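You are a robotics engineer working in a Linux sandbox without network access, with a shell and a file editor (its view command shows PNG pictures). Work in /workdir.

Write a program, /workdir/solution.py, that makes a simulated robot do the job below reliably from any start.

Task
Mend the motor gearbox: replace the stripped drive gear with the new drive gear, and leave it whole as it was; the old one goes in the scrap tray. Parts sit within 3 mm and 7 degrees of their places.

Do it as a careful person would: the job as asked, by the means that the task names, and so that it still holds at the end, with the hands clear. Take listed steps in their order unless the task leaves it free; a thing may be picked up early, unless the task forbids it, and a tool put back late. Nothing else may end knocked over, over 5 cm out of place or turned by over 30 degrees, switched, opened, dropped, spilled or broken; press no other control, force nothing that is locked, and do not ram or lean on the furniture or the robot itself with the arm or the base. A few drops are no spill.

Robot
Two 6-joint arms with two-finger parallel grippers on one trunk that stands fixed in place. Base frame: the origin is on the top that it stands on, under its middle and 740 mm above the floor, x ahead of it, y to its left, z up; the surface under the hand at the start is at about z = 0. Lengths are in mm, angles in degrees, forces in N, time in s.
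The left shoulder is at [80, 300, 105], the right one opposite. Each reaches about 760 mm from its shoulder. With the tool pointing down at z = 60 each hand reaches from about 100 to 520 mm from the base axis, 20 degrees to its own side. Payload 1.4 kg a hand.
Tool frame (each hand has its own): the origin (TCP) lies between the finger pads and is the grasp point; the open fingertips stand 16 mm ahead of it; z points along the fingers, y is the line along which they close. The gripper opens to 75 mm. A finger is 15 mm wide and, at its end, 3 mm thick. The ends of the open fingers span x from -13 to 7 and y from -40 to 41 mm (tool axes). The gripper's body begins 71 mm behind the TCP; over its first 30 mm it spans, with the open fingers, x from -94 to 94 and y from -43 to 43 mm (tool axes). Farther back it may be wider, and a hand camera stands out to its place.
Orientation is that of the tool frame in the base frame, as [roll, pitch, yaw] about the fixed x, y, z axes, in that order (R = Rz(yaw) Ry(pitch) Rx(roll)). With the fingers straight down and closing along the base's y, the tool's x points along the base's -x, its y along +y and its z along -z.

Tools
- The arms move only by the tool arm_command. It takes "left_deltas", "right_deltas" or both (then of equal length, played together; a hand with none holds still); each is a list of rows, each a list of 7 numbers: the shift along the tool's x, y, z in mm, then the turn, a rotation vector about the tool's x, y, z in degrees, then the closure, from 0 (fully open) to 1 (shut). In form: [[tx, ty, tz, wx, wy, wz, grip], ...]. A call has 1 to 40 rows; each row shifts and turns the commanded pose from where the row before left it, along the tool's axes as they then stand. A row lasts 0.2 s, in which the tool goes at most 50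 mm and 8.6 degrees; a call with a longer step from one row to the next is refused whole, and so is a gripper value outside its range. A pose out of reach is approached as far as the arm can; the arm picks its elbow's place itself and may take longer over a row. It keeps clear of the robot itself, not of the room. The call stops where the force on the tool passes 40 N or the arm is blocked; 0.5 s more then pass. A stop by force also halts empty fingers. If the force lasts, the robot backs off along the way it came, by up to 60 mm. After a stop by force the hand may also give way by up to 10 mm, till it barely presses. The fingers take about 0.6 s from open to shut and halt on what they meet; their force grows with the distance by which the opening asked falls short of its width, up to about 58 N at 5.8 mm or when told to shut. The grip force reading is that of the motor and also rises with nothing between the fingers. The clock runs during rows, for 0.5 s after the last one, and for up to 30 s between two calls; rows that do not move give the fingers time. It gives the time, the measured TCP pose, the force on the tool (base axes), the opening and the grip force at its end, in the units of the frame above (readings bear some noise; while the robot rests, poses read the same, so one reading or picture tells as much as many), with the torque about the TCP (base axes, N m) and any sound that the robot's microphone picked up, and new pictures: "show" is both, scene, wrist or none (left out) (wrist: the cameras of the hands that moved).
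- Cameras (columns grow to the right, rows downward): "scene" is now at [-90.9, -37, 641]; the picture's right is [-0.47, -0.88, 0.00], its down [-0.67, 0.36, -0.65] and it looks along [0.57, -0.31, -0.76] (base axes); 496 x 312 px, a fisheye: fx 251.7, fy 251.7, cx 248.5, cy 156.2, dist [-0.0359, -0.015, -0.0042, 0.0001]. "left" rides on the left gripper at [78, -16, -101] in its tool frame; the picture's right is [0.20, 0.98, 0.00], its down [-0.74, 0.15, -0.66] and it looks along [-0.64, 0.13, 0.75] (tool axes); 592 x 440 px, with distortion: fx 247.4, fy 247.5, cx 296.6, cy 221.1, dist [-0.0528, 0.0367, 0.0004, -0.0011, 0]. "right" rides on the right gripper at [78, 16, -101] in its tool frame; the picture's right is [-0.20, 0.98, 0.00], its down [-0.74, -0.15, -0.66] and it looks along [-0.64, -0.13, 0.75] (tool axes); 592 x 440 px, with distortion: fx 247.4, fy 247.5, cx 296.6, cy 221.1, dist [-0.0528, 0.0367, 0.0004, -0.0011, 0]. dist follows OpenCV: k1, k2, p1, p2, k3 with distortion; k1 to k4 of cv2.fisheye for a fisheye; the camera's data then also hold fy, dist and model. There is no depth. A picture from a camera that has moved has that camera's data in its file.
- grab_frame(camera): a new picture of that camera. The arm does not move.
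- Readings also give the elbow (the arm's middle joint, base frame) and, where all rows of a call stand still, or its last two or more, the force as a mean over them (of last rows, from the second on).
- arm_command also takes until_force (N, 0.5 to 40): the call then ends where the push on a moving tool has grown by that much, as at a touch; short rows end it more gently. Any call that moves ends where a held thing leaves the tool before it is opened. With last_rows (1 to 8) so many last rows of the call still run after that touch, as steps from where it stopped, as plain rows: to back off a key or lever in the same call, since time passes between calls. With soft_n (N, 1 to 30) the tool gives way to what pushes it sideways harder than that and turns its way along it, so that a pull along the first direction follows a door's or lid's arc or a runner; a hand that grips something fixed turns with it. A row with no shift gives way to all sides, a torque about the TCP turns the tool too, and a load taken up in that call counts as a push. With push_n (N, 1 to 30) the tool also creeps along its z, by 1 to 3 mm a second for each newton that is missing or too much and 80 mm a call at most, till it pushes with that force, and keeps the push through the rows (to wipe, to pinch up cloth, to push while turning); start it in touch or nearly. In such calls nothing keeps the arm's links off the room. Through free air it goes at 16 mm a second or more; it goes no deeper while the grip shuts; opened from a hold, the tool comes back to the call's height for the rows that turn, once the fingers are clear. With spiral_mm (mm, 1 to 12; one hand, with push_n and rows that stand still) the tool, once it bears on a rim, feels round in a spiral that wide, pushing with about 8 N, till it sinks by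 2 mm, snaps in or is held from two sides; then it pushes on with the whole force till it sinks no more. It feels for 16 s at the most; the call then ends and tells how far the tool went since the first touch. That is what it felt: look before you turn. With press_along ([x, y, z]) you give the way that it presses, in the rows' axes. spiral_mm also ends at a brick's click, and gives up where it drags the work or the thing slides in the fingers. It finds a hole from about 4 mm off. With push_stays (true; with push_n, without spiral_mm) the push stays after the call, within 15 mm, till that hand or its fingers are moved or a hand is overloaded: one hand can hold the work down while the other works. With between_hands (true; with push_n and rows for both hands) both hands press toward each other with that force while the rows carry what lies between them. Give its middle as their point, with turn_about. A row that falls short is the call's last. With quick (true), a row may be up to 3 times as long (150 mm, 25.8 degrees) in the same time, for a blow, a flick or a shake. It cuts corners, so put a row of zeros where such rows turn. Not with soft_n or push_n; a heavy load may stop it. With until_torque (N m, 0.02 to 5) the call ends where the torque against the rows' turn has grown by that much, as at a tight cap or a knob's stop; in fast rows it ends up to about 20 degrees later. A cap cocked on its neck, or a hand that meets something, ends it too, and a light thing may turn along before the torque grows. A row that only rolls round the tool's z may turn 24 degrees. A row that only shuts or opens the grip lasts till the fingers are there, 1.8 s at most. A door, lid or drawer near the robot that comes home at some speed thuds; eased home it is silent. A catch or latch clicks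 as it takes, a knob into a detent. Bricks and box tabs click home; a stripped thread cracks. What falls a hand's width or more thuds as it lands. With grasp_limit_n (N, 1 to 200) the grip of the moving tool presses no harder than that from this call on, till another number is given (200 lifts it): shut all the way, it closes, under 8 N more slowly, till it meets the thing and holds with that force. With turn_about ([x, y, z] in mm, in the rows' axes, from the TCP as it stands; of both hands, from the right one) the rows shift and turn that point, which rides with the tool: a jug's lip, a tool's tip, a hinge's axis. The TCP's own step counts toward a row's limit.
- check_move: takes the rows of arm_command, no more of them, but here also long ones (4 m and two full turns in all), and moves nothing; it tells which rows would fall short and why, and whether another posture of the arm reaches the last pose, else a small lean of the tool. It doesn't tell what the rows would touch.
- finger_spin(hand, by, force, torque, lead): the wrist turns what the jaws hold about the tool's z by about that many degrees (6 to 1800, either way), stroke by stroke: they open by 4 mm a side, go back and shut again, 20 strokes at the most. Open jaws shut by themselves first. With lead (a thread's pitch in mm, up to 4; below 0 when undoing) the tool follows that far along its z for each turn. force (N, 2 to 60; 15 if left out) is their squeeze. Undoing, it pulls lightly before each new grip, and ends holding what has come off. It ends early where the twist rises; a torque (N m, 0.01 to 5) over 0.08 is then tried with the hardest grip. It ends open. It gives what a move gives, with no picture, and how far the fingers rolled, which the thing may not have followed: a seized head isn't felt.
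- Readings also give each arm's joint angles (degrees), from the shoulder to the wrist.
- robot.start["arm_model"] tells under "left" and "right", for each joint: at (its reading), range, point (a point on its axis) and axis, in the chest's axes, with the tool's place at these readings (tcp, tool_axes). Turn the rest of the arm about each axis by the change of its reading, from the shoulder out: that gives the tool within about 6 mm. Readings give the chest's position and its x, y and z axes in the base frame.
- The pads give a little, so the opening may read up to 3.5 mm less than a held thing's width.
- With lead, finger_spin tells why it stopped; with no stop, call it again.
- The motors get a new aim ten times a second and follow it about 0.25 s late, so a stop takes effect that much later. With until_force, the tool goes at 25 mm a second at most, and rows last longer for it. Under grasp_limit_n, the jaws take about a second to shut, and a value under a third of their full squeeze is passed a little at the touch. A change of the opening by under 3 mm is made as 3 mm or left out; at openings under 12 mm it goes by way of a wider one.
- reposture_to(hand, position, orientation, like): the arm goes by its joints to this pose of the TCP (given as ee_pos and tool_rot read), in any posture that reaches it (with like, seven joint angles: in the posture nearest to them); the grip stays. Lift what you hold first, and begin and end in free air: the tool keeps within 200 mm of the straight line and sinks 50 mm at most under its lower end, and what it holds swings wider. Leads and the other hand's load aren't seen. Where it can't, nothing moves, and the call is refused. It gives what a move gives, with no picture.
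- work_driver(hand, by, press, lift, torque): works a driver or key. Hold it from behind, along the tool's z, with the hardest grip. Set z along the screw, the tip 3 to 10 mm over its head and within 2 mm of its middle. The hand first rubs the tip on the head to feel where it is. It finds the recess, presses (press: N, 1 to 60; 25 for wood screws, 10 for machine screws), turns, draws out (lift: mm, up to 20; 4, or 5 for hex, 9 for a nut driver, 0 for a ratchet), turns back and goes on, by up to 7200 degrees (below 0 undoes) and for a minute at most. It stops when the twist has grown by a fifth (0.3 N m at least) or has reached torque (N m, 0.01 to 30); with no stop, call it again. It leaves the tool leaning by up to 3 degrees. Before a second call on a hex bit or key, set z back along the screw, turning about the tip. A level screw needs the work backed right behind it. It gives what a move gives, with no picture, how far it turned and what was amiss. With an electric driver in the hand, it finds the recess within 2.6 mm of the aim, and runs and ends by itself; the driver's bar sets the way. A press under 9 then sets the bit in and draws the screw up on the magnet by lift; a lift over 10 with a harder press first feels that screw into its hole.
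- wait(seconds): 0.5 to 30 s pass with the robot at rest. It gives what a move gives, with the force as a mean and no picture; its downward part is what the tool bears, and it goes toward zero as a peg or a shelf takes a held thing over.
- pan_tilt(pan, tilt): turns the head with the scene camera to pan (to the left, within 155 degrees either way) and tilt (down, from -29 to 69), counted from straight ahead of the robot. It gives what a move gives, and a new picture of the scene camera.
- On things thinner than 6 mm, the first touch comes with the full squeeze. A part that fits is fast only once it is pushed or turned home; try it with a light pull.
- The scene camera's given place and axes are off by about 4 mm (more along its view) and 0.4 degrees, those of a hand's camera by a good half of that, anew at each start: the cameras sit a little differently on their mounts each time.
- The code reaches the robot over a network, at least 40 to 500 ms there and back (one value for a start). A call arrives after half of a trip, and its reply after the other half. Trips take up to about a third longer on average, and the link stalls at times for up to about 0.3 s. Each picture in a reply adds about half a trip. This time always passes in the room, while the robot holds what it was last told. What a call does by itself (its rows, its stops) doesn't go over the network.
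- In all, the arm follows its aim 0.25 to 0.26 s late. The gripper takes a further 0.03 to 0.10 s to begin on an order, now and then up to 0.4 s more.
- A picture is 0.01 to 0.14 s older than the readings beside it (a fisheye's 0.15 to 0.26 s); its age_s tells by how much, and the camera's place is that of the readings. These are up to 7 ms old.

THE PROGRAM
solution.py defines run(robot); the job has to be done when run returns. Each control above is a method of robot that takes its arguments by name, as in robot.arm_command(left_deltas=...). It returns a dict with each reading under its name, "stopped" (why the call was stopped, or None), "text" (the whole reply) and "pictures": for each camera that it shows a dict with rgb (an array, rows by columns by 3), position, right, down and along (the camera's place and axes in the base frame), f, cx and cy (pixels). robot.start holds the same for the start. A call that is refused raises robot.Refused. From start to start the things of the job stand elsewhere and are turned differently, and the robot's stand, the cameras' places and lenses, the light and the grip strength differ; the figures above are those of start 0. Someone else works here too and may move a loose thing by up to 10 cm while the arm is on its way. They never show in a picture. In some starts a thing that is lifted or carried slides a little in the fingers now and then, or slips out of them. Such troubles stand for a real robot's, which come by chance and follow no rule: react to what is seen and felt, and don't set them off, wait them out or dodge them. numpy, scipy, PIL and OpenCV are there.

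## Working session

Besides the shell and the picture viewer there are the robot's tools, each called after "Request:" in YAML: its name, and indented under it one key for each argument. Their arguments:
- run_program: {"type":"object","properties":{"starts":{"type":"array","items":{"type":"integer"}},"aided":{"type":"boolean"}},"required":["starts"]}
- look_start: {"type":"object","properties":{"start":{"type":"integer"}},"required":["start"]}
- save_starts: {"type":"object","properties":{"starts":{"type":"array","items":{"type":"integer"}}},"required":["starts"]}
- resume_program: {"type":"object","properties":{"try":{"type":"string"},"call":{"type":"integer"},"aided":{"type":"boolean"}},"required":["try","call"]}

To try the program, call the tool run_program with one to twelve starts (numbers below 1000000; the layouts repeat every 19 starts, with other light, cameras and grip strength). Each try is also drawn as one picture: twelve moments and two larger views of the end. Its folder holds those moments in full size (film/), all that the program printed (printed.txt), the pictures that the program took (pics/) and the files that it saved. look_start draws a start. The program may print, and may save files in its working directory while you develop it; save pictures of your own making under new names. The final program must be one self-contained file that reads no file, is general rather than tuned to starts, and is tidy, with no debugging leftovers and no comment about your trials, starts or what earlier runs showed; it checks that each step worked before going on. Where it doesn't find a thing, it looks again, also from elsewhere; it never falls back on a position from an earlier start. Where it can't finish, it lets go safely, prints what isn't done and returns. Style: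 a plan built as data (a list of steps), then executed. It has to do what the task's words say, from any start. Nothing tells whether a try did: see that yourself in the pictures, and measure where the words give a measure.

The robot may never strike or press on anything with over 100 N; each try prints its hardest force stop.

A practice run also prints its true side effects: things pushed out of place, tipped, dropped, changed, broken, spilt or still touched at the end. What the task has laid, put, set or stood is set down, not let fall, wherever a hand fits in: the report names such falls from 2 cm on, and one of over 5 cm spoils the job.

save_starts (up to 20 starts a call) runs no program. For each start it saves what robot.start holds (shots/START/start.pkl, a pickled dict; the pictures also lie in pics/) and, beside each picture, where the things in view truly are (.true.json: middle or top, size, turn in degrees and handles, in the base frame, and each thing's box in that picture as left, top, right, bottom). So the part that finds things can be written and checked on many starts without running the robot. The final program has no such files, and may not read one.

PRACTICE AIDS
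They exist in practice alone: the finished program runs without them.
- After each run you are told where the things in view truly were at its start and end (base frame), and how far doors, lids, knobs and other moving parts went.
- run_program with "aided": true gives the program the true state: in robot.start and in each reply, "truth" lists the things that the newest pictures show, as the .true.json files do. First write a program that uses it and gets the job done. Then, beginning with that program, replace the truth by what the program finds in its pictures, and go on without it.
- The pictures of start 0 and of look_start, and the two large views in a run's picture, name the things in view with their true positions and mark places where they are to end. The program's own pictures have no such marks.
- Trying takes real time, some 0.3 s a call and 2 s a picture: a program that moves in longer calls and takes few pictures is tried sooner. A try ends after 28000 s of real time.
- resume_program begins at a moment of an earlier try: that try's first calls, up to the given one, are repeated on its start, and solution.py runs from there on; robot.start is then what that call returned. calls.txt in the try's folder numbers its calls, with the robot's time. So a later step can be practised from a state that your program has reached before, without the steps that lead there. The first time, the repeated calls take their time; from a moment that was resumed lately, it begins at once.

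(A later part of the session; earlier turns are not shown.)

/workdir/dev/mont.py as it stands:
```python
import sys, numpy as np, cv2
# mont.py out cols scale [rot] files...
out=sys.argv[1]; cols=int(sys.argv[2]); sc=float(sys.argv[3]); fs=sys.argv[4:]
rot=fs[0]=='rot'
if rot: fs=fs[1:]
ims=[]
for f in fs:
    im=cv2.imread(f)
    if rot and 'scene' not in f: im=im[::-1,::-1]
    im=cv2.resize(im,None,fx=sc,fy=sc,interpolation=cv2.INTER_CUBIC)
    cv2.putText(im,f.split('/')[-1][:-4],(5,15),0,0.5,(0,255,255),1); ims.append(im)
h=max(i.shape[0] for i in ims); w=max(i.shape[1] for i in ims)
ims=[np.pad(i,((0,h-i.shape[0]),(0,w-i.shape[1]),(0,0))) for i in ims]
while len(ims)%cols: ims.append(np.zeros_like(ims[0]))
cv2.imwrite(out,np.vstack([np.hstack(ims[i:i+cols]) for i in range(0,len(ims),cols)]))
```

Request:
run_program:
  starts: [76,79,81,85,77,82]
  aided: true

```text
start 76: the program ran to its end; ended at 704 s after 149 calls; force stops 0; side effects: none; picture: runs/028_start76/film.png
truly, at the start (base frame, mm): drill gear case middle [366.0, 107.0, 51.0], turned -71.0 degrees; drive gear middle [340.0, -53.0, 22.0], turned -100.0 degrees; armature middle [370.0, 95.0, 125.0], turned -71.0 degrees; field coil middle [370.0, 95.0, 136.0], turned -71.0 degrees; gear cover middle [366.0, 107.0, 86.0], turned -71.0 degrees; scrap top [268.0, -213.0, 4.0], turned -56.0 degrees; scrap tray middle [268.0, -213.0, 14.0], turned -56.0 degrees; strip-down board middle [238.0, 415.0, 33.0], turned -88.0 degrees; gearbox leaflet middle [565.0, 123.0, 133.0], turned -90.0 degrees; spares board middle [345.0, -54.0, 13.0], turned -100.0 degrees
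truly, at the end (base frame, mm): drill gear case middle [366.0, 107.0, 51.0], turned -71.0 degrees; drive gear middle [340.0, -53.0, 22.0], turned -100.0 degrees; armature middle [300.0, 410.0, 80.0], turned -14.0 degrees; field coil middle [249.0, 514.0, 35.0], turned 10.0 degrees; gear cover middle [366.0, 107.0, 86.0], turned -70.0 degrees; scrap top [268.0, -213.0, 4.0], turned -56.0 degrees; strip-down board middle [238.0, 416.0, 33.0], turned -88.0 degrees; scrap tray middle [268.0, -213.0, 14.0], turned -56.0 degrees; spares board middle [345.0, -54.0, 13.0], turned -100.0 degrees
#50 heard: pop
#79 find bearing (array([262., 274.,  10.]), 'lean 27', 'yaw -86', None)
#66 SHOVE bearing pitch 105 dir -126 back 25 asked [-119.  -10.] got [-50. -30.  -2. -44.] lean 27 on board [141.  19.   7.]
   OK bearing case 20 calls
#101 settle left 1.3 cover - the cover is not where it was
#99 SHOVE cover pitch 59 dir -64 back 46 asked [ 22. -91.] got [ 0. -0.  0. -0.] lean 0 on board [-13. -14.   9.]
   chaos: the cover is not where it was
#103 find cover (array([218., 377.,  33.]), 'lean 0', 'yaw -13', None)
#111 find cover (array([222., 355.,  33.]), 'lean 0', 'yaw -15', None)
#103 SHOVE cover pitch 75 dir -21 back 60 asked [  3. -41.] got [  4. -22.  -0.  -1.] lean 0 on board [ 61. -18.   9.]
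#111 move cover case - the cover cannot be gripped where it seems to be
move cover to case: the cover cannot be gripped where it seems to be
#112 find cover (array([222., 355.,  33.]), 'lean 0', 'yaw -14', None)
#112 move cover case - the cover cannot be gripped where it seems to be
move cover to case: the cover cannot be gripped where it seems to be
#114 find cover (array([222., 355.,  33.]), 'lean 0', 'yaw -16', None)
#124 find cover (array([230., 366.,  33.]), 'lean 0', 'yaw -19', None)
#114 SHOVE cover pitch 90 dir 91 back 50 asked [23. 19.] got [ 8. 10.  0. -4.] lean 0 on board [ 50. -10.   9.]
#145 heard: snap
   OK cover case 37 calls
calls 149 time 704.3 cpu 357

start 79: the program ran to its end; ended at 696 s after 129 calls; force stops 0; side effects: none; picture: runs/028_start79/film.png
truly, at the start (base frame, mm): drill gear case middle [369.0, 160.0, 51.0], turned -58.0 degrees; drive gear middle [374.0, 6.0, 22.0], turned -89.0 degrees; armature middle [376.0, 149.0, 125.0], turned -58.0 degrees; field coil middle [376.0, 149.0, 136.0], turned -58.0 degrees; gear cover middle [369.0, 160.0, 86.0], turned -58.0 degrees; scrap top [388.0, -164.0, 4.0], turned -91.0 degrees; scrap tray middle [388.0, -164.0, 14.0], turned -91.0 degrees; strip-down board middle [253.0, 426.0, 33.0], turned -86.0 degrees; gearbox leaflet middle [571.0, 126.0, 133.0], turned -91.0 degrees; spares board middle [379.0, 6.0, 13.0], turned -89.0 degrees
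truly, at the end (base frame, mm): drill gear case middle [369.0, 160.0, 51.0], turned -58.0 degrees; drive gear middle [374.0, 6.0, 22.0], turned -89.0 degrees; armature middle [314.0, 422.0, 80.0], turned -7.0 degrees; field coil middle [246.0, 523.0, 35.0], turned 17.0 degrees; gear cover middle [369.0, 160.0, 86.0], turned -59.0 degrees; scrap top [388.0, -164.0, 4.0], turned -91.0 degrees; strip-down board middle [252.0, 426.0, 33.0], turned -86.0 degrees; scrap tray middle [388.0, -164.0, 14.0], turned -91.0 degrees; spares board middle [379.0, 6.0, 13.0], turned -89.0 degrees
#47 heard: pop
#68 find bearing (array([327., 395.,  13.]), 'lean 0', 'yaw 21', None)
#61 SHOVE bearing pitch 104 dir 77 back 19 asked [14. 93.] got [-2. 76. -0. 52.] lean 0 on board [36. 71.  9.]
   OK bearing case 13 calls
#88 find cover (array([246., 328.,  33.]), 'lean 0', 'yaw -0', None)
#81 SHOVE cover pitch 43 dir -54 back 42 asked [   9. -118.] got [   7. -115.    0.   -7.] lean 0 on board [ 99. -14.   9.]
#94 find cover (array([247., 355.,  33.]), 'lean 0', 'yaw 2', None)
#88 SHOVE cover pitch 75 dir 150 back 47 asked [ 1. 43.] got [ 1. 27.  0.  3.] lean 0 on board [ 72. -12.   9.]
#94 move cover case - the cover cannot be gripped where it seems to be
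move cover to case: the cover cannot be gripped where it seems to be
#95 find cover (array([247., 355.,  33.]), 'lean 0', 'yaw 3', None)
#95 move cover case - the cover cannot be gripped where it seems to be
move cover to case: the cover cannot be gripped where it seems to be
#97 find cover (array([247., 356.,  33.]), 'lean 0', 'yaw 1', None)
#108 find cover (array([247., 343.,  33.]), 'lean 0', 'yaw -0', None)
#97 SHOVE cover pitch 59 dir -86 back 46 asked [ -5. -30.] got [  0. -13.  -0.  -1.] lean 0 on board [ 84. -12.   9.]
#125 heard: snap
   OK cover case 34 calls
calls 129 time 695.4 cpu 378

start 81: the program ran to its end; ended at 871 s after 167 calls; force stops 0; side effects: none; picture: runs/028_start81/film.png
truly, at the start (base frame, mm): drill gear case middle [340.0, 111.0, 51.0], turned -107.0 degrees; drive gear middle [331.0, -65.0, 22.0], turned -93.0 degrees; armature middle [336.0, 99.0, 125.0], turned -107.0 degrees; field coil middle [336.0, 99.0, 136.0], turned -107.0 degrees; gear cover middle [340.0, 111.0, 86.0], turned -107.0 degrees; scrap top [318.0, -229.0, 4.0], turned -80.0 degrees; scrap tray middle [318.0, -229.0, 14.0], turned -80.0 degrees; strip-down board middle [280.0, 402.0, 33.0], turned -105.0 degrees; spares board middle [336.0, -65.0, 13.0], turned -93.0 degrees; gearbox leaflet middle [561.0, 51.0, 133.0], turned -90.0 degrees
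truly, at the end (base frame, mm): drill gear case middle [340.0, 111.0, 51.0], turned -107.0 degrees; drive gear middle [331.0, -65.0, 22.0], turned -93.0 degrees; armature middle [337.0, 378.0, 80.0], turned -55.0 degrees; field coil middle [288.0, 485.0, 35.0], turned -32.0 degrees; gear cover middle [340.0, 111.0, 86.0], turned -107.0 degrees; scrap top [318.0, -229.0, 4.0], turned -80.0 degrees; strip-down board middle [280.0, 402.0, 33.0], turned -105.0 degrees; scrap tray middle [318.0, -229.0, 14.0], turned -80.0 degrees; spares board middle [336.0, -65.0, 13.0], turned -93.0 degrees
#53 heard: pop
#77 find bearing (array([270., 282.,  13.]), 'lean 0', 'yaw -54', None)
#70 SHOVE bearing pitch 75 dir 173 back 17 asked [-50.  11.] got [-46.   9.   0.  27.] lean 0 on board [118.  22.   9.]
#77 move bearing case - the bearing cannot be gripped where it seems to be
move bearing to case: the bearing cannot be gripped where it seems to be
#78 find bearing (array([270., 282.,  13.]), 'lean 0', 'yaw -55', None)
#78 move bearing case - the bearing cannot be gripped where it seems to be
move bearing to case: the bearing cannot be gripped where it seems to be
#80 find bearing (array([270., 282.,  13.]), 'lean 0', 'yaw -69', None)
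#91 put left (None, array([202.,   0.,   0.]), 0)
#91 set_aside left 
   OK bearing case 27 calls
#124 find cover (array([149.,  -5.,  24.]), 'lean 0', 'yaw -70', None)
#104 SHOVE cover pitch 75 dir 122 back 50 asked [-66.  -9.] got [-53.  -4.  -0.  -5.] lean 0 on board [427. -19.   0.]
#141 find cover (array([182., -75.,  24.]), 'lean 0', 'yaw -80', None)
#124 SHOVE cover pitch 89 dir -128 back 54 asked [ 50. -71.] got [ 33. -70.  -0. -10.] lean 0 on board [485.  31.   0.]
#163 heard: snap
   OK cover case 25 calls
calls 167 time 870.9 cpu 444

start 85: the program ran to its end; ended at 971 s after 164 calls; force stops 0; side effects: none; picture: runs/028_start85/film.png
truly, at the start (base frame, mm): drill gear case middle [287.0, 115.0, 51.0], turned -116.0 degrees; drive gear middle [338.0, -41.0, 22.0], turned -89.0 degrees; armature middle [281.0, 104.0, 125.0], turned -116.0 degrees; field coil middle [281.0, 104.0, 136.0], turned -116.0 degrees; gear cover middle [287.0, 115.0, 86.0], turned -116.0 degrees; scrap top [410.0, -209.0, 4.0], turned -96.0 degrees; scrap tray middle [410.0, -209.0, 14.0], turned -96.0 degrees; strip-down board middle [270.0, 414.0, 33.0], turned -96.0 degrees; gearbox leaflet middle [572.0, 127.0, 133.0], turned -96.0 degrees; spares board middle [343.0, -41.0, 13.0], turned -89.0 degrees
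truly, at the end (base frame, mm): drill gear case middle [287.0, 115.0, 51.0], turned -116.0 degrees; drive gear middle [338.0, -41.0, 22.0], turned -89.0 degrees; armature middle [331.0, 399.0, 80.0], turned -54.0 degrees; field coil middle [265.0, 512.0, 35.0], turned -28.0 degrees; gear cover middle [287.0, 115.0, 86.0], turned -116.0 degrees; scrap top [410.0, -209.0, 4.0], turned -96.0 degrees; strip-down board middle [270.0, 414.0, 33.0], turned -96.0 degrees; scrap tray middle [410.0, -209.0, 14.0], turned -96.0 degrees; spares board middle [343.0, -41.0, 13.0], turned -89.0 degrees
#48 heard: pop
#73 find bearing (array([248., 396.,  13.]), 'lean 0', 'yaw -74', None)
#65 SHOVE bearing pitch 59 dir -96 back 18 asked [-16. -39.] got [ -8. -32.   0. -78.] lean 0 on board [ 21. -20.   9.]
#73 move bearing case - the bearing cannot be gripped where it seems to be
move bearing to case: the bearing cannot be gripped where it seems to be
#74 find bearing (array([248., 396.,  13.]), 'lean 0', 'yaw -10', None)
#74 move bearing case - the bearing cannot be gripped where it seems to be
move bearing to case: the bearing cannot be gripped where it seems to be
#76 find bearing (array([248., 396.,  13.]), 'lean 0', 'yaw 0', None)
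#86 put left (None, array([202.,   0.,   0.]), 0)
#86 set_aside left 
   OK bearing case 27 calls
#109 find cover (array([150.,  -5.,  24.]), 'lean 0', 'yaw -71', None)
#100 SHOVE cover pitch 75 dir 122 back 50 asked [-66.  -9.] got [-51.  -2.  -0.  -6.] lean 0 on board [431. -71.   0.]
#142 find cover (array([190., -75.,  24.]), 'lean 0', 'yaw -71', None)
#109 SHOVE cover pitch 90 dir -128 back 54 asked [ 50. -71.] got [ 40. -70.   0.  -1.] lean 0 on board [496. -24.   0.]
#160 heard: snap
   OK cover case 21 calls
calls 164 time 970.5 cpu 531

start 77: the program ran to its end; ended at 507 s after 116 calls; force stops 0; side effects: none; picture: runs/028_start77/film.png
truly, at the start (base frame, mm): drill gear case middle [379.0, 113.0, 51.0], turned -67.0 degrees; drive gear middle [327.0, -53.0, 22.0], turned -81.0 degrees; armature middle [384.0, 101.0, 125.0], turned -67.0 degrees; field coil middle [384.0, 101.0, 136.0], turned -67.0 degrees; gear cover middle [379.0, 113.0, 86.0], turned -67.0 degrees; scrap top [344.0, -209.0, 4.0], turned -79.0 degrees; scrap tray middle [344.0, -209.0, 14.0], turned -79.0 degrees; strip-down board middle [300.0, 397.0, 33.0], turned -74.0 degrees; gearbox leaflet middle [594.0, 190.0, 133.0], turned -93.0 degrees; spares board middle [332.0, -53.0, 13.0], turned -81.0 degrees
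truly, at the end (base frame, mm): drill gear case middle [379.0, 113.0, 51.0], turned -67.0 degrees; drive gear middle [327.0, -53.0, 22.0], turned -81.0 degrees; armature middle [363.0, 406.0, 80.0], turned -16.0 degrees; field coil middle [274.0, 490.0, 35.0], turned 6.0 degrees; gear cover middle [379.0, 113.0, 86.0], turned -66.0 degrees; scrap top [344.0, -209.0, 4.0], turned -79.0 degrees; strip-down board middle [300.0, 397.0, 33.0], turned -74.0 degrees; scrap tray middle [344.0, -209.0, 14.0], turned -79.0 degrees; spares board middle [332.0, -53.0, 13.0], turned -81.0 degrees
#47 heard: pop
#69 find bearing (array([389., 343.,  13.]), 'lean 0', 'yaw 4', None)
#63 SHOVE bearing pitch 74 dir 111 back 19 asked [-18.  44.] got [-8. 34.  0. 40.] lean 0 on board [78. 71.  9.]
   OK bearing case 13 calls
#88 find cover (array([333., 338.,  33.]), 'lean 0', 'yaw -3', None)
#82 SHOVE cover pitch 74 dir 55 back 51 asked [21. 35.] got [10. 20.  0.  8.] lean 0 on board [67. 14.  9.]
#95 find cover (array([361., 308.,  33.]), 'lean 0', 'yaw -2', None)
#88 SHOVE cover pitch 75 dir -3 back 68 asked [ 41. -42.] got [ 28. -30.   0.   1.] lean 0 on board [103.  32.   9.]
#112 heard: snap
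   OK cover case 20 calls
calls 116 time 507.0 cpu 219

start 82: the program ran to its end; ended at 2214 s after 313 calls; force stops 0; side effects: none; picture: runs/028_start82/film.png
truly, at the start (base frame, mm): drill gear case middle [278.0, 66.0, 51.0], turned -125.0 degrees; drive gear middle [370.0, -102.0, 22.0], turned -69.0 degrees; armature middle [270.0, 55.0, 125.0], turned -125.0 degrees; field coil middle [270.0, 55.0, 136.0], turned -125.0 degrees; gear cover middle [278.0, 66.0, 86.0], turned -125.0 degrees; scrap top [316.0, -258.0, 4.0], turned -97.0 degrees; scrap tray middle [316.0, -258.0, 14.0], turned -97.0 degrees; strip-down board middle [330.0, 383.0, 33.0], turned -106.0 degrees; spares board middle [374.0, -101.0, 13.0], turned -69.0 degrees; gearbox leaflet middle [602.0, 75.0, 133.0], turned -91.0 degrees
truly, at the end (base frame, mm): drill gear case middle [278.0, 66.0, 51.0], turned -125.0 degrees; drive gear middle [370.0, -102.0, 22.0], turned -69.0 degrees; hammer ratchet middle [285.0, 76.0, 90.0], turned -122.0 degrees; ball bearing middle [286.0, 77.0, 99.0], turned 30.0 degrees; armature middle [387.0, 359.0, 80.0], turned -65.0 degrees; field coil middle [318.0, 445.0, 35.0], turned -48.0 degrees; gear cover middle [347.0, 291.0, 33.0], turned -71.0 degrees; stripped drive gear middle [285.0, 77.0, 73.0], turned -122.0 degrees; scrap top [316.0, -258.0, 4.0], turned -97.0 degrees; scrap tray middle [316.0, -258.0, 14.0], turned -97.0 degrees; strip-down board middle [330.0, 383.0, 33.0], turned -106.0 degrees; spares board middle [374.0, -101.0, 13.0], turned -69.0 degrees
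 cannot be gripped where it seems to be
move bearing to case: the bearing cannot be gripped where it seems to be
#74 find bearing (array([357., 292.,  13.]), 'lean 0', 'yaw 6', None)
#74 move bearing case - the bearing cannot be gripped where it seems to be
move bearing to case: the bearing cannot be gripped where it seems to be
#76 find bearing (array([357., 292.,  13.]), 'lean 0', 'yaw 120', None)
#85 put left (None, array([216., -42.,   0.]), 0)
#85 set_aside left 
   OK bearing case 25 calls
#108 find cover (array([138.,  28.,  24.]), 'lean 0', 'yaw -74', None)
#98 SHOVE cover pitch 75 dir 81 back 54 asked [-87.  72.] got [-78.  70.  -0.  -8.] lean 0 on board [395. -84.   0.]
#127 find cover (array([152., 137.,  24.]), 'lean 0', 'yaw 121', None)
#108 SHOVE cover pitch 75 dir 154 back 55 asked [ 19. 115.] got [  14.  109.    0. -165.] lean 0 on board [ 286. -101.    0.]
#142 feel left 2 
#143 feel left 3 
#144 feel left 4.5 
#145 feel left 6 
#145 lower left 3 True - the cover stays 6 mm high
move cover to case: the cover stays 6 mm high
#152 set_aside left 
#165 feel left 2 
#166 feel left 3 
#167 feel left 4.5 
#168 feel left 6 
#168 lower left 3 True - the cover stays 8 mm high
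move cover to case: the cover stays 8 mm high
#175 set_aside left 
#188 feel left 2 
#189 feel left 3 
#190 feel left 4.5 
#191 feel left 6 
#191 lower left 3 True - the cover stays 6 mm high
move cover to case: the cover stays 6 mm high
#198 set_aside left 
#211 feel left 2 
#212 feel left 3 
#213 feel left 4.5 
#214 feel left 6 
#214 lower left 3 True - the cover stays 6 mm high
move cover to case: the cover stays 6 mm high
#221 set_aside left 
#234 feel left 2 
#235 feel left 3 
#236 feel left 4.5 
#237 feel left 6 
#237 lower left 3 True - the cover stays 6 mm high
move cover to case: the cover stays 6 mm high
#244 set_aside left 
#256 feel left 2 
#257 feel left 3 
#258 feel left 4.5 
#259 feel left 6 
#259 lower left 3 True - the cover stays 6 mm high
move cover to case: the cover stays 6 mm high
#266 set_aside left 
#279 feel left 2 
#280 feel left 3 
#281 feel left 4.5 
#282 feel left 6 
#282 lower left 3 True - the cover stays 6 mm high
move cover to case: the cover stays 6 mm high
#289 set_aside left 
#302 feel left 2 
#303 feel left 3 
#304 feel left 4.5 
#305 feel left 6 
#305 lower left 3 True - the cover stays 6 mm high
move cover to case: the cover stays 6 mm high
   FAILED cover case the cover stays 6 mm high
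#312 set_aside left 
calls 313 time 2214.2 cpu 1360
```

```bash
cd /workdir/runs/028_start82; grep -n "#10[89]\|#11[0-9]\|#12[0-9]\|<< add\|>> find\|LOOK 1[12][0-9]\|LOOK 13[0-9]\|LOOK 14[0-9]\|LOOK 15[0-9]" notes.txt | awk -F: '$1>0' | sed -n '/shove cover #108/,$p' | grep -v arm_command | cut -c1-260 | head -70; ls v1[12345]* | tr '\n' ' '
```

```text
393:>> shove cover #108
394:>> park right #108
397:>> settle left 3 cover #109
399:>> settle left 1.3 cover #109
401:LOOK 110 left 0.5s case 0.74 cover 0.62 spares 0.88 moved [-0.6  0.  -0.5  0.  -0.  -0. ]  ERR cover[-2.8 -0.1 -0.2] t0/0.0
407:>> find cover #114
408:LOOK 114 left 0.5s case 0.90 ratchet 0.83 spacer 0.90 old gear 0.61 moved [-0.   0.4 -0.3  0.1  0.1  0.1]  
409:>> add #114
410:<< add [([152.0, 135.0, 33.0], 98, np.float64(0.4), np.int64(0)), ([296.0, 62.0, 39.0], 178, np.float64(-0.3), np.int64(0)), ([288.0, 88.0, 93.0], 85, np.float64(-1.9), np.int64(0)), ([100.0, 114.0, 29.0], 89, np.float64(-3.0), np.int64(0))] 7s
411:>> park right #114
413:LOOK 115 left 0.6s case 0.76 bearing 0.75 ratchet 0.94 old gear 0.59 new gear 0.69 spares 0.97 moved [ 0.1 -0.3 -0.1 -0.1 -0.   0. ]  
414:>> add #115
415:<< add [([190.0, -96.0, 28.0], 90, np.float64(-0.3), np.int64(0)), ([154.0, 131.0, 33.0], 101, np.float64(-0.4), np.int64(0)), ([170.0, -42.0, 28.0], 90, np.float64(-1.3), np.int64(0)), ([288.0, 93.0, 86.0], 88, np.float64(-2.0), np.int64(0))] 12s
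416:>> park left #115
418:>> park right #116
419:  #117 pan_tilt 0 {'pan': 7.11124291138038, 'tilt': 56.8296652379659} t 557.5 left [217.8, 454.5, 247.5] F [0.3, -0.5, 0.0] w 14.9 0.1  
420:  #118 grab_frame 0 {'camera': 'scene'} t None left None F None w None None  
421:LOOK 118 head 0.8s case 0.54 coil 0.62 armature 0.65 bearing 0.29 ratchet 0.50 old gear 0.77 new gear 0.88 board 0.91 rest 0.76 spares 0.69 tray 0.87 moved [-0.1  0.   0.   0.  -0.  -0. ]  
422:>> add #118
423:<< add [([72.0, 339.0, 29.0], 99, np.float64(1.9), np.int64(0)), ([282.0, 619.0, 28.0], 94, np.float64(0.7), np.int64(0)), ([294.0, 632.0, 33.0], 83, np.float64(0.6), np.int64(0)), ([557.0, 208.0, 33.0], 87, np.float64(0.1), np.int64(0))] 12s
424:>> park right #118
426:LOOK 119 left 0.6s case 0.89 bearing 0.82 ratchet 0.91 old gear 0.80 board 0.97 moved [-0.2 -0.   0.1  0.1 -0.1  0.1]  
427:>> add #119
428:<< add [([292.0, 632.0, 32.0], 79, np.float64(1.1), np.int64(0)), ([558.0, 210.0, 35.0], 83, np.float64(0.0), np.int64(0)), ([145.0, 126.0, 22.0], 1, np.float64(-4.7), np.int64(0)), ([360.0, 95.0, 36.0], 107, np.float64(-14.3), np.int64(0))] 15s
429:>> park right #119
431:LOOK 120 left 0.2s board 1.00 moved [ 0.1  0.6  0.3  0.1 -0.1  0. ]  
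432:>> add #120
433:<< add [([444.0, 729.0, 42.0], 56, np.float64(1.8), np.int64(1)), ([558.0, 211.0, 34.0], 81, np.float64(0.7), np.int64(0)), ([372.0, 791.0, 36.0], 63, np.float64(0.2), np.int64(0)), ([342.0, 709.0, 33.0], 97, np.float64(-2.7), np.int64(0))] 9s
434:>> park right #120
436:LOOK 121 left 0.0s  moved [0. 0. 0. 0. 0. 0.]  
437:>> add #121
438:<< add [([559.0, 211.0, 35.0], 78, np.float64(0.3), np.int64(0)), ([361.0, 729.0, 42.0], 55, np.float64(-2.3), np.int64(0)), ([478.0, 779.0, 40.0], 64, np.float64(-2.3), np.int64(0)), ([440.0, 729.0, 43.0], 55, np.float64(-2.5), np.int64(0))] 6s
439:>> park right #121
441:LOOK 122 left 0.9s case 0.77 bearing 0.68 ratchet 0.81 old gear 0.48 new gear 0.65 spares 0.98 tray 0.53 moved [-0.1  0.3  0.2  0.  -0.   0. ]  
442:>> add #122
443:<< add [([559.0, 212.0, 35.0], 78, np.float64(0.6), np.int64(0)), ([479.0, 780.0, 40.0], 62, np.float64(-1.7), np.int64(0)), ([361.0, 728.0, 44.0], 55, np.float64(-2.3), np.int64(0)), ([438.0, 728.0, 43.0], 55, np.float64(-2.5), np.int64(0))] 18s
444:>> park right #122
446:LOOK 123 left 0.9s case 0.92 coil 0.67 old gear 0.57 new gear 0.77 board 1.00 spares 0.94 tray 0.55 moved [-0.8 -0.5 -0.   0.   0.  -0.2]  
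447:>> add #123
448:<< add [([559.0, 212.0, 35.0], 79, np.float64(0.0), np.int64(0)), ([481.0, 784.0, 37.0], 62, np.float64(-4.4), np.int64(0)), ([438.0, 727.0, 42.0], 55, np.float64(-4.6), np.int64(0)), ([280.0, 68.0, 82.0], 89, np.float64(-5.7), np.int64(0))] 17s
449:>> park right #123
451:LOOK 124 left 0.5s case 0.81 bearing 0.74 ratchet 0.93 old gear 0.59 spares 0.91 moved [ 0.5  0.1 -0.2  0.  -0.1  0.1]  
452:>> add #124
453:<< add [([559.0, 212.0, 35.0], 77, np.float64(0.2), np.int64(0)), ([437.0, 727.0, 43.0], 56, np.float64(-3.8), np.int64(0)), ([484.0, 789.0, 34.0], 59, np.float64(-4.8), np.int64(0)), ([145.0, 126.0, 22.0], 1, np.float64(-5.3), np.int64(0))] 18s
454:>> park right #124
456:LOOK 125 left 1.8s case 0.74 bearing 0.96 ratchet 0.94 old gear 0.24 new gear 0.75 spares 0.97 tray 0.64 moved [ 0.1 -1.  -0.7 -0.  -0.1 -0.2]  
457:>> add #125
458:<< add [([603.0, 11.0, 29.0], 101, np.float64(-0.2), np.int64(0)), ([562.0, 210.0, 34.0], 83, np.float64(-2.3), np.int64(0)), ([493.0, -124.0, 35.0], 118, np.float64(-3.0), np.int64(0)), ([146.0, 127.0, 21.0], 0, np.float64(-3.2), np.int64(0))] 16s
459:>> park left #125
462:LOOK 127 right 0.8s new gear 0.73 spares 0.88 tray 0.70 moved [ 0.3  0.6  0.5  0.3 -0.  -0.2]  
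463:>> add #127
464:<< add [([151.0, 136.0, 22.0], 1, np.float64(8.8), np.int64(4)), ([599.0, 14.0, 37.0], 96, np.float64(1.2), np.int64(0)), ([562.0, 210.0, 36.0], 86, np.float64(-1.8), np.int64(0)), ([493.0, -123.0, 35.0], 120, np.float64(-2.4), np.int64(0))] 16s
465:LOOK 127 right 0.4s new gear 0.73 spares 0.87 tray 0.74 moved [ 0.  -0.1 -0.   0.  -0.  -0. ]  ERR cover[-1.3  1.8 -0.2] t0/0.0
467:>> move cover case #127
468:>> take left cover #127
469:>> seize left cover 52.51999937153761 #127
470:>> park right #127
473:LOOK 129 left 1.1s case 0.95 cover 0.57 board 1.00 moved [ 0.6  0.2 -0.1  0.  -0.1  0.1]  ERR cover[-1.8 -0.1 -0.2] t0/0.0
474:>> settle left 3 cover #129
476:LOOK 130 left 0.5s case 0.96 cover 0.57 board 1.00 moved [ 0.1 -0.3  0.1 -0.1  0.   0. ]  ERR cover[-1.8 -0.1 -0.2] t0/0.0
480:LOOK 131 left 0.9s cover 0.61 board 0.93 moved [ 0.3  0.1 -0.  -0.  -0.   0.1]  ERR cover[-1.8 -0.1 -0.2] t0/0.0
484:LOOK 133 left 6.8s case 0.98 cover 0.56 board 1.00 moved [ 0.2 -0.7 -0.2 -0.2 -0.   0. ] held [ 0.   0.1  0.  -0.2  0.1 -0. ] ERR cover[-1.5  0.5 -0.6] t0/0.2
489:LOOK 135 left 11.2s case 0.33 cover 0.56 board 1.00 spares 0.91 moved [-0.6 -0.2 -0.1  0.   0.  -0.2] held [-0.2 -0.   0.2 -0.1  0.3  0. ] ERR case[-1.9  0.7  0.1] t0/0.0 cover[-1.4  0.8  0. ] t0/0.6
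492:LOOK 136 left 10.7s case 0.37 cover 0.58 board 1.00 spares 0.91 moved [-0.2  0.1  0.1  0.   0.  -0. ] held [-0.2 -0.   0.2 -0.1  0.3  0. ] ERR case[-1.8  0.7  0.1] t0/0.0 cover[-1.6 -0.1  0.2] t0/0.4
494:LOOK 137 left 10.2s case 0.37 cover 0.59 board 1.00 spares 0.92 moved [ 0.4  0.1  0.  -0.  -0.1  0.1] held [-0.2 -0.   0.2 -0.   0.3  0. ] ERR case[-1.8  0.7  0.1] t0/0.0 cover[-1.2  0.2  0.1] t0/0.2
498:LOOK 138 left 2.9s case 0.36 cover 0.55 board 1.00 spares 0.89 moved [-0.   0.3  0.1  0.   0.  -0. ] held [-0.1 -0.1  0.2 -0.1  0.2  0. ] ERR case[-1.8  0.7  0.1] t0/0.0 cover[-1.6 -0.1 -0.3] t0/0.1
502:LOOK 139 left 4.0s case 0.28 cover 0.57 board 1.00 spares 0.83 moved [ 0.2  0.2  0.1  0.  -0.   0. ] held [-0.1 -0.   0.1  0.   0.3  0. ] ERR case[-1.8  0.7  0.1] t0/0.0 cover[-1.3  0.6  0.1] t0/0.1
506:LOOK 140 left 3.6s case 0.43 cover 0.60 board 1.00 spares 0.82 moved [ 0.4  0.2  0.2 -0.1 -0.   0.2] held [-0.2 -0.1  0.1 -0.1  0.4  0. ] ERR case[-1.8  0.7  0.1] t0/0.0 cover[-2.   0.2 -0.5] t1/0.8
508:LOOK 141 left 11.9s case 0.30 cover 0.61 board 1.00 spares 0.84 moved [-0.3 -0.4  0.1 -0.   0.  -0.1] held [-0.2 -0.1  0.1 -0.   0.3  0. ] ERR case[-1.8  0.7  0.1] t0/0.0 cover[-2.   0.1 -0.4] t1/0.8
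511:LOOK 142 left 3.0s case 0.52 cover 0.67 board 1.00 spares 0.85 moved [-0.1  0.  -0.2 -0.   0.1 -0. ] held [-0.2 -0.1  0.1  0.   0.3  0. ] ERR case[-1.8  0.7  0.1] t0/0.0 cover[-1.3  0.4 -0.3] t0/0.2
v110.jpg v114.jpg v115.jpg v118h.jpg v119.jpg v120.jpg v121.jpg v122.jpg v123.jpg v124.jpg v125.jpg v127.jpg v129.jpg v130.jpg v131.jpg v133.jpg v135.jpg v136.jpg v137.jpg v138.jpg v139.jpg v140.jpg v141.jpg v142.jpg v143.jpg v144.jpg v145.jpg v148.jpg v149.jpg v150.jpg v152.jpg v153.jpg v154.jpg v156.jpg v158.jpg v159.jpg 
```

```bash
cd /workdir/dev; P=../runs/028_start82; python mont.py /tmp/m.png 3 0.5 $P/v114.jpg $P/v118h.jpg $P/v119.jpg $P/v123.jpg $P/v125.jpg $P/v127.jpg $P/v129.jpg $P/v133.jpg $P/v145.jpg $P/v152.jpg $P/v153.jpg $P/v154.jpg; cat ../src/d_view.py
```

```text
# ----------------------------------------------------------------------------- pictures

class View:
    """One picture with its lens and its camera's pose; `blinds` are convex bodies that hide what lies behind them."""

    def __init__(self, picture, eye, blinds=()):
        self.eye = eye
        self.focal = np.array([picture["f"], picture["fy"]])
        self.centre = np.array([picture["cx"], picture["cy"]]) - 0.5
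        self.dist = np.asarray(picture["dist"], float)
        self.fisheye = picture["model"] == "fisheye"
        self.blinds, self.scene = list(blinds), []
        rgb = np.asarray(picture["rgb"], np.float32)
        self.size = np.array(rgb.shape[1::-1])
        self.smooth = cv2.GaussianBlur(rgb, (0, 0), 0.6)
        self.tones = {}

    def tone(self, blur):
        if blur not in self.tones:
            self.tones[blur] = cv2.GaussianBlur(tone(self.smooth), (0, 0), blur)
        return self.tones[blur]

    def project(self, points):
        k = self.dist
        if self.fisheye:
            radius = np.maximum(np.hypot(points[..., 0], points[..., 1]), 1e-9)
            angle = np.arctan2(radius, points[..., 2])
            flat = points[..., :2] * (angle * np.polyval([*k[::-1], 1], angle ** 2) / radius)[..., None]
        else:
            x, y = (np.clip(points[..., i] / np.maximum(points[..., 2], 1.0), -2, 2) for i in (0, 1))
            r2 = x * x + y * y
            gain = 1 + r2 * (k[0] + r2 * (k[1] + r2 * k[4]))
            flat = np.stack([x * gain + 2 * k[2] * x * y + k[3] * (r2 + 2 * x * x),
                             y * gain + 2 * k[3] * x * y + k[2] * (r2 + 2 * y * y)], axis=-1)
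        return self.centre + self.focal * flat

    def inside(self, pixels, margin=5):
        return ((pixels > margin) & (pixels < self.size - 1 - margin)).all(axis=-1)

    def hides(self, points):
        """Which of these points in the camera's frame lie behind a blind?"""
        hidden = np.zeros(len(points), bool)
        for planes in self.blinds:
            hidden |= entry(planes, np.zeros(3), points)[0] < 1
        return hidden

    @staticmethod
    def read(image, pixels):
        return cv2.remap(image, np.ascontiguousarray(pixels, np.float32), None, cv2.INTER_LINEAR,
                         borderMode=cv2.BORDER_REPLICATE)


def cast(rays, shapes, poses, up):
    """The distance and the tone of the first solid that each ray meets."""
    depth = np.full(len(rays), np.inf)
    tones = np.tile(TONES["table"][0], (len(rays), 1))
    for solids, pose in zip(shapes, poses):
        eye, local = inverse(pose)[:3, 3], rays @ pose[:3, :3]
        for solid in solids:
            ahead = solid.middle - eye
            near = np.flatnonzero(local @ ahead > np.sqrt(max(ahead @ ahead - solid.bound ** 2, 0)))
            if len(near):
                at, plane = entry(solid.planes, eye, local[near], solid.hollow)
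                nearer = at < depth[near]
                depth[near[nearer]] = at[nearer]
                lit = np.clip(solid.planes[plane[nearer], :3] @ (up @ pose[:3, :3]), 0, 1)
                tones[near[nearer]] = np.c_[lit, 1 - lit] @ TONES[solid.colour]
    return depth, tones


class Edges:
    """Pieces of edge in the camera's frame, each with the step of tone expected across it."""

    def __init__(self, view, points, runs, steps, body, line):
        self.points, self.step, self.body, self.line = points, steps, body, line
        self.pixels = view.project(points)
        self.slopes = np.stack([view.project(points + axis) - self.pixels for axis in 0.1 * np.eye(3)],
                               axis=-1) / 0.1
        along = np.einsum("nij,nj->ni", self.slopes, runs)
        self.normal = unit(along[:, ::-1] * (-1, 1))
        self.length = np.linalg.norm(along, axis=1)

    def motion(self, twists):
        """Pixels moved for a unit of each parameter, given each body's (shift, turn) for it."""
        twist = twists[self.body]
        moved = twist[:, :, :3] + cross(twist[:, :, 3:], self.points[:, None])
        return self.slopes @ moved.transpose(0, 2, 1)

    def likeness(self, view, moves, gap, chosen=slice(None)):
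        """How like the expected steps of tone those in the picture are, from -1 to 1."""
        image, pixels = view.tone(gap / 2), (self.pixels[chosen] + moves).astype(np.float32)
        aside, step = (gap * self.normal[chosen]).astype(np.float32), self.step[chosen].astype(np.float32)
        seen = view.read(image, pixels + aside) - view.read(image, pixels - aside)
        return 2 * dot(seen, step) / (dot(seen, seen) + dot(step, step) + 0.01)

    def match(self, view, spread):
        """For each piece, the offset along its normal to the likeliest edge, and its worth."""
        offsets = np.arange(-np.ceil(2.5 * spread) - 2, np.ceil(2.5 * spread) + 2.1, 0.5)
        line = self.pixels[:, None] + offsets[None, :, None] * self.normal[:, None]
        along = (self.normal[:, ::-1] * (1, -1))[:, None]
        profile = sum(view.read(view.smooth, line + s * along) for s in (-1, 0, 1)) / 3
        strength = np.linalg.norm(profile[:, 3:-1] - profile[:, 1:-3], axis=-1)
        before, peak, after = strength[:, :-2], strength[:, 1:-1], strength[:, 2:]
        tones = tone(profile)
        seen, step = tones[:, 6:] - tones[:, :-6], self.step[:, None]
        agree = dot(seen, step) / np.sqrt((dot(seen, seen) + 0.003) * (dot(step, step) + 0.003))
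        sure = np.clip(np.linalg.norm(step, axis=-1) / 0.3, 0, 1)
        worth = (1 - sure) * 0.6 + sure * np.clip(agree, 0, 1) ** 2
        worth = worth * peak ** 2 / (peak ** 2 + 100) * ((peak >= before) & (peak > after))
        best = (worth * np.exp(-0.5 * (offsets[3:-3] / spread) ** 2)).argmax(axis=1)
        at = np.arange(len(best)), best
        bend = np.minimum(before[at] - 2 * peak[at] + after[at], -1e-6)
        return offsets[3:-3][best] + 0.25 * np.clip((before[at] - after[at]) / bend, -1, 1), worth[at]


def pieces(shapes, poses):
    """All pieces of edge of the shapes: their middles, runs, bodies and lines."""
    points, runs, bodies = [], [], []
    for body, (solids, pose) in enumerate(zip(shapes, poses)):
        eye = inverse(pose)[:3, 3]
        for solid in solids:
            for middles, steps in solid.samples(eye):
                points.append(carry(pose, middles))
                runs.append(steps @ pose[:3, :3].T)
                bodies.append(body)
    lines = np.repeat(np.arange(len(runs)), [len(steps) for steps in runs])
    return np.vstack(points), np.vstack(runs), np.array(bodies)[lines], lines


def sight(view, shapes, poses, first=None):
    """The edges that the shapes, or the `first` few of them, would show at these poses in the camera's frame."""
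    points, runs, body, line = pieces(shapes[:first], poses)
    strides = np.clip(2.5 * np.linalg.norm(points, axis=1) // (np.linalg.norm(runs, axis=1) * view.focal[0]), 1, 8)
    runs = runs * strides[:, None]
    in_picture = (points[:, 2] > 20) & view.inside(view.project(points))
    kept = np.flatnonzero(in_picture & (np.arange(len(runs)) % strides == 0))
    rays, distance = unit(points[kept]), np.linalg.norm(points[kept], axis=1)
    aside = unit(cross(rays, runs[kept])) * 1.3 / view.focal[0]
    depths, tones = cast(unit(np.vstack([rays, rays + aside, rays - aside])), shapes, poses, view.eye[2, :3])
    depths, tones = depths.reshape(3, -1), tones.reshape(3, -1, 3)
    clear = (depths[0] > distance - 1.2) & (depths[1:].max(axis=0) > distance - 3) & ~view.hides(points[kept])
    kept = kept[clear]
    return Edges(view, points[kept], runs[kept], (tones[1] - tones[2])[clear], body[kept], line[kept])


def twists_of(place, values):
    """Each body's motion in the camera's frame for a unit of each parameter."""
    backs = np.array([inverse(pose) for pose in place(values)])
    change = np.array([place(values + step) for step in 0.01 * np.eye(len(values))]) @ backs - np.eye(4)
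    return change[:, :, (0, 1, 2, 2, 0, 1), (3, 3, 3, 1, 2, 0)].transpose(1, 0, 2) / 0.01


def search(view, see, place, mean, cov, rng):
    """The likeliest parameters within the whole doubt `cov`, by narrowing random trials."""
    values, spread, weigh = mean, cov, np.linalg.inv(cov)
    edges = None
    for gap in (6, 6, 4, 4, 3, 2, 2):
        if edges is None:
            edges = see(place(values))
            weight = edges.length * np.clip(np.linalg.norm(edges.step, axis=1), 0, 0.5)
            if weight.sum() < 5:
                break
            chosen = rng.choice(len(weight), 250, p=weight / weight.sum())
            motion = edges.motion(twists_of(place, values))[chosen].reshape(-1, len(mean))
            seen = motion.T @ motion / len(chosen)
        if np.sqrt((seen * spread).sum()) < max(gap / 3, 1.5):
            continue
        trials = rng.standard_normal((1200, len(mean))) @ np.linalg.cholesky(spread).T
        trials[0] = 0
        moves = (trials @ motion.T).reshape(len(trials), -1, 2)
        off = values + trials - mean
        score = edges.likeness(view, moves, gap, chosen).mean(axis=1) - 0.003 * ((off @ weigh) * off).sum(axis=1)
        best = trials[np.argsort(-score)[:40]]
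        step = best[:6].mean(axis=0)
        scatter = ((best - step) @ seen * (best - step)).sum(axis=1).mean()
        values, edges = values + step, None
        spread = np.linalg.inv(weigh + seen * 6 / max(scatter, 0.5 * gap ** 2))
    return values


@dataclass
class Fit:
    values: np.ndarray
    cov: np.ndarray
    shown: np.ndarray  # for each body, the pixels of edge that it should show
    found: np.ndarray  # and the share of them that the picture bears out
    weakest: tuple  # these two for all bodies together, across the direction in which they are least

    def score(self):
        return self.shown @ (self.found - 0.3)


def refine(view, see, place, mean, cov, values, spreads=(3, 2, 1.3, 1, 0.8)):
    """Settles the parameters on the picture's edges, as a Kalman update of (mean, cov)."""
    weigh, twists = np.linalg.inv(cov), twists_of(place, values)
    for spread in spreads:
        edges = see(place(values))
        if len(edges.body) < 10:
            return Fit(mean, cov, np.zeros(len(twists)), np.zeros(len(twists)), (0, 0))
        offset, worth = edges.match(view, spread)
        slope = np.einsum("ni,nik->nk", edges.normal, edges.motion(twists))
        share = edges.length / (4 + np.bincount(edges.line, edges.length)[edges.line] / 12)
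        change = np.zeros(len(values))
        for _ in range(4):
            miss = offset - slope @ change
            weight = share * worth / (1 + (miss / (0.7 * spread)) ** 2) ** 2 / 0.5 ** 2
            gain = weigh + slope.T @ (slope * weight[:, None])
            change = np.linalg.solve(gain, slope.T @ (weight * offset) + weigh @ (mean - values))
        values = values + change
    clear = edges.length * np.clip(np.linalg.norm(edges.step, axis=1) / 0.3, 0.1, 1)
    met = clear * (np.abs(miss) < 1.0) * (worth > 0.25)
    shown, found = (np.bincount(edges.body, lengths, len(twists)) for lengths in (clear, met))
    facing = 2 * (edges.normal @ np.array([bearing(angle)[:2] for angle in range(0, 180, 30)]).T) ** 2
    weakest = (clear @ facing).min(), (met @ facing / (clear @ facing + 1)).min()
    return Fit(values, np.linalg.inv(gain), shown, found / np.maximum(shown, 1), weakest)
```

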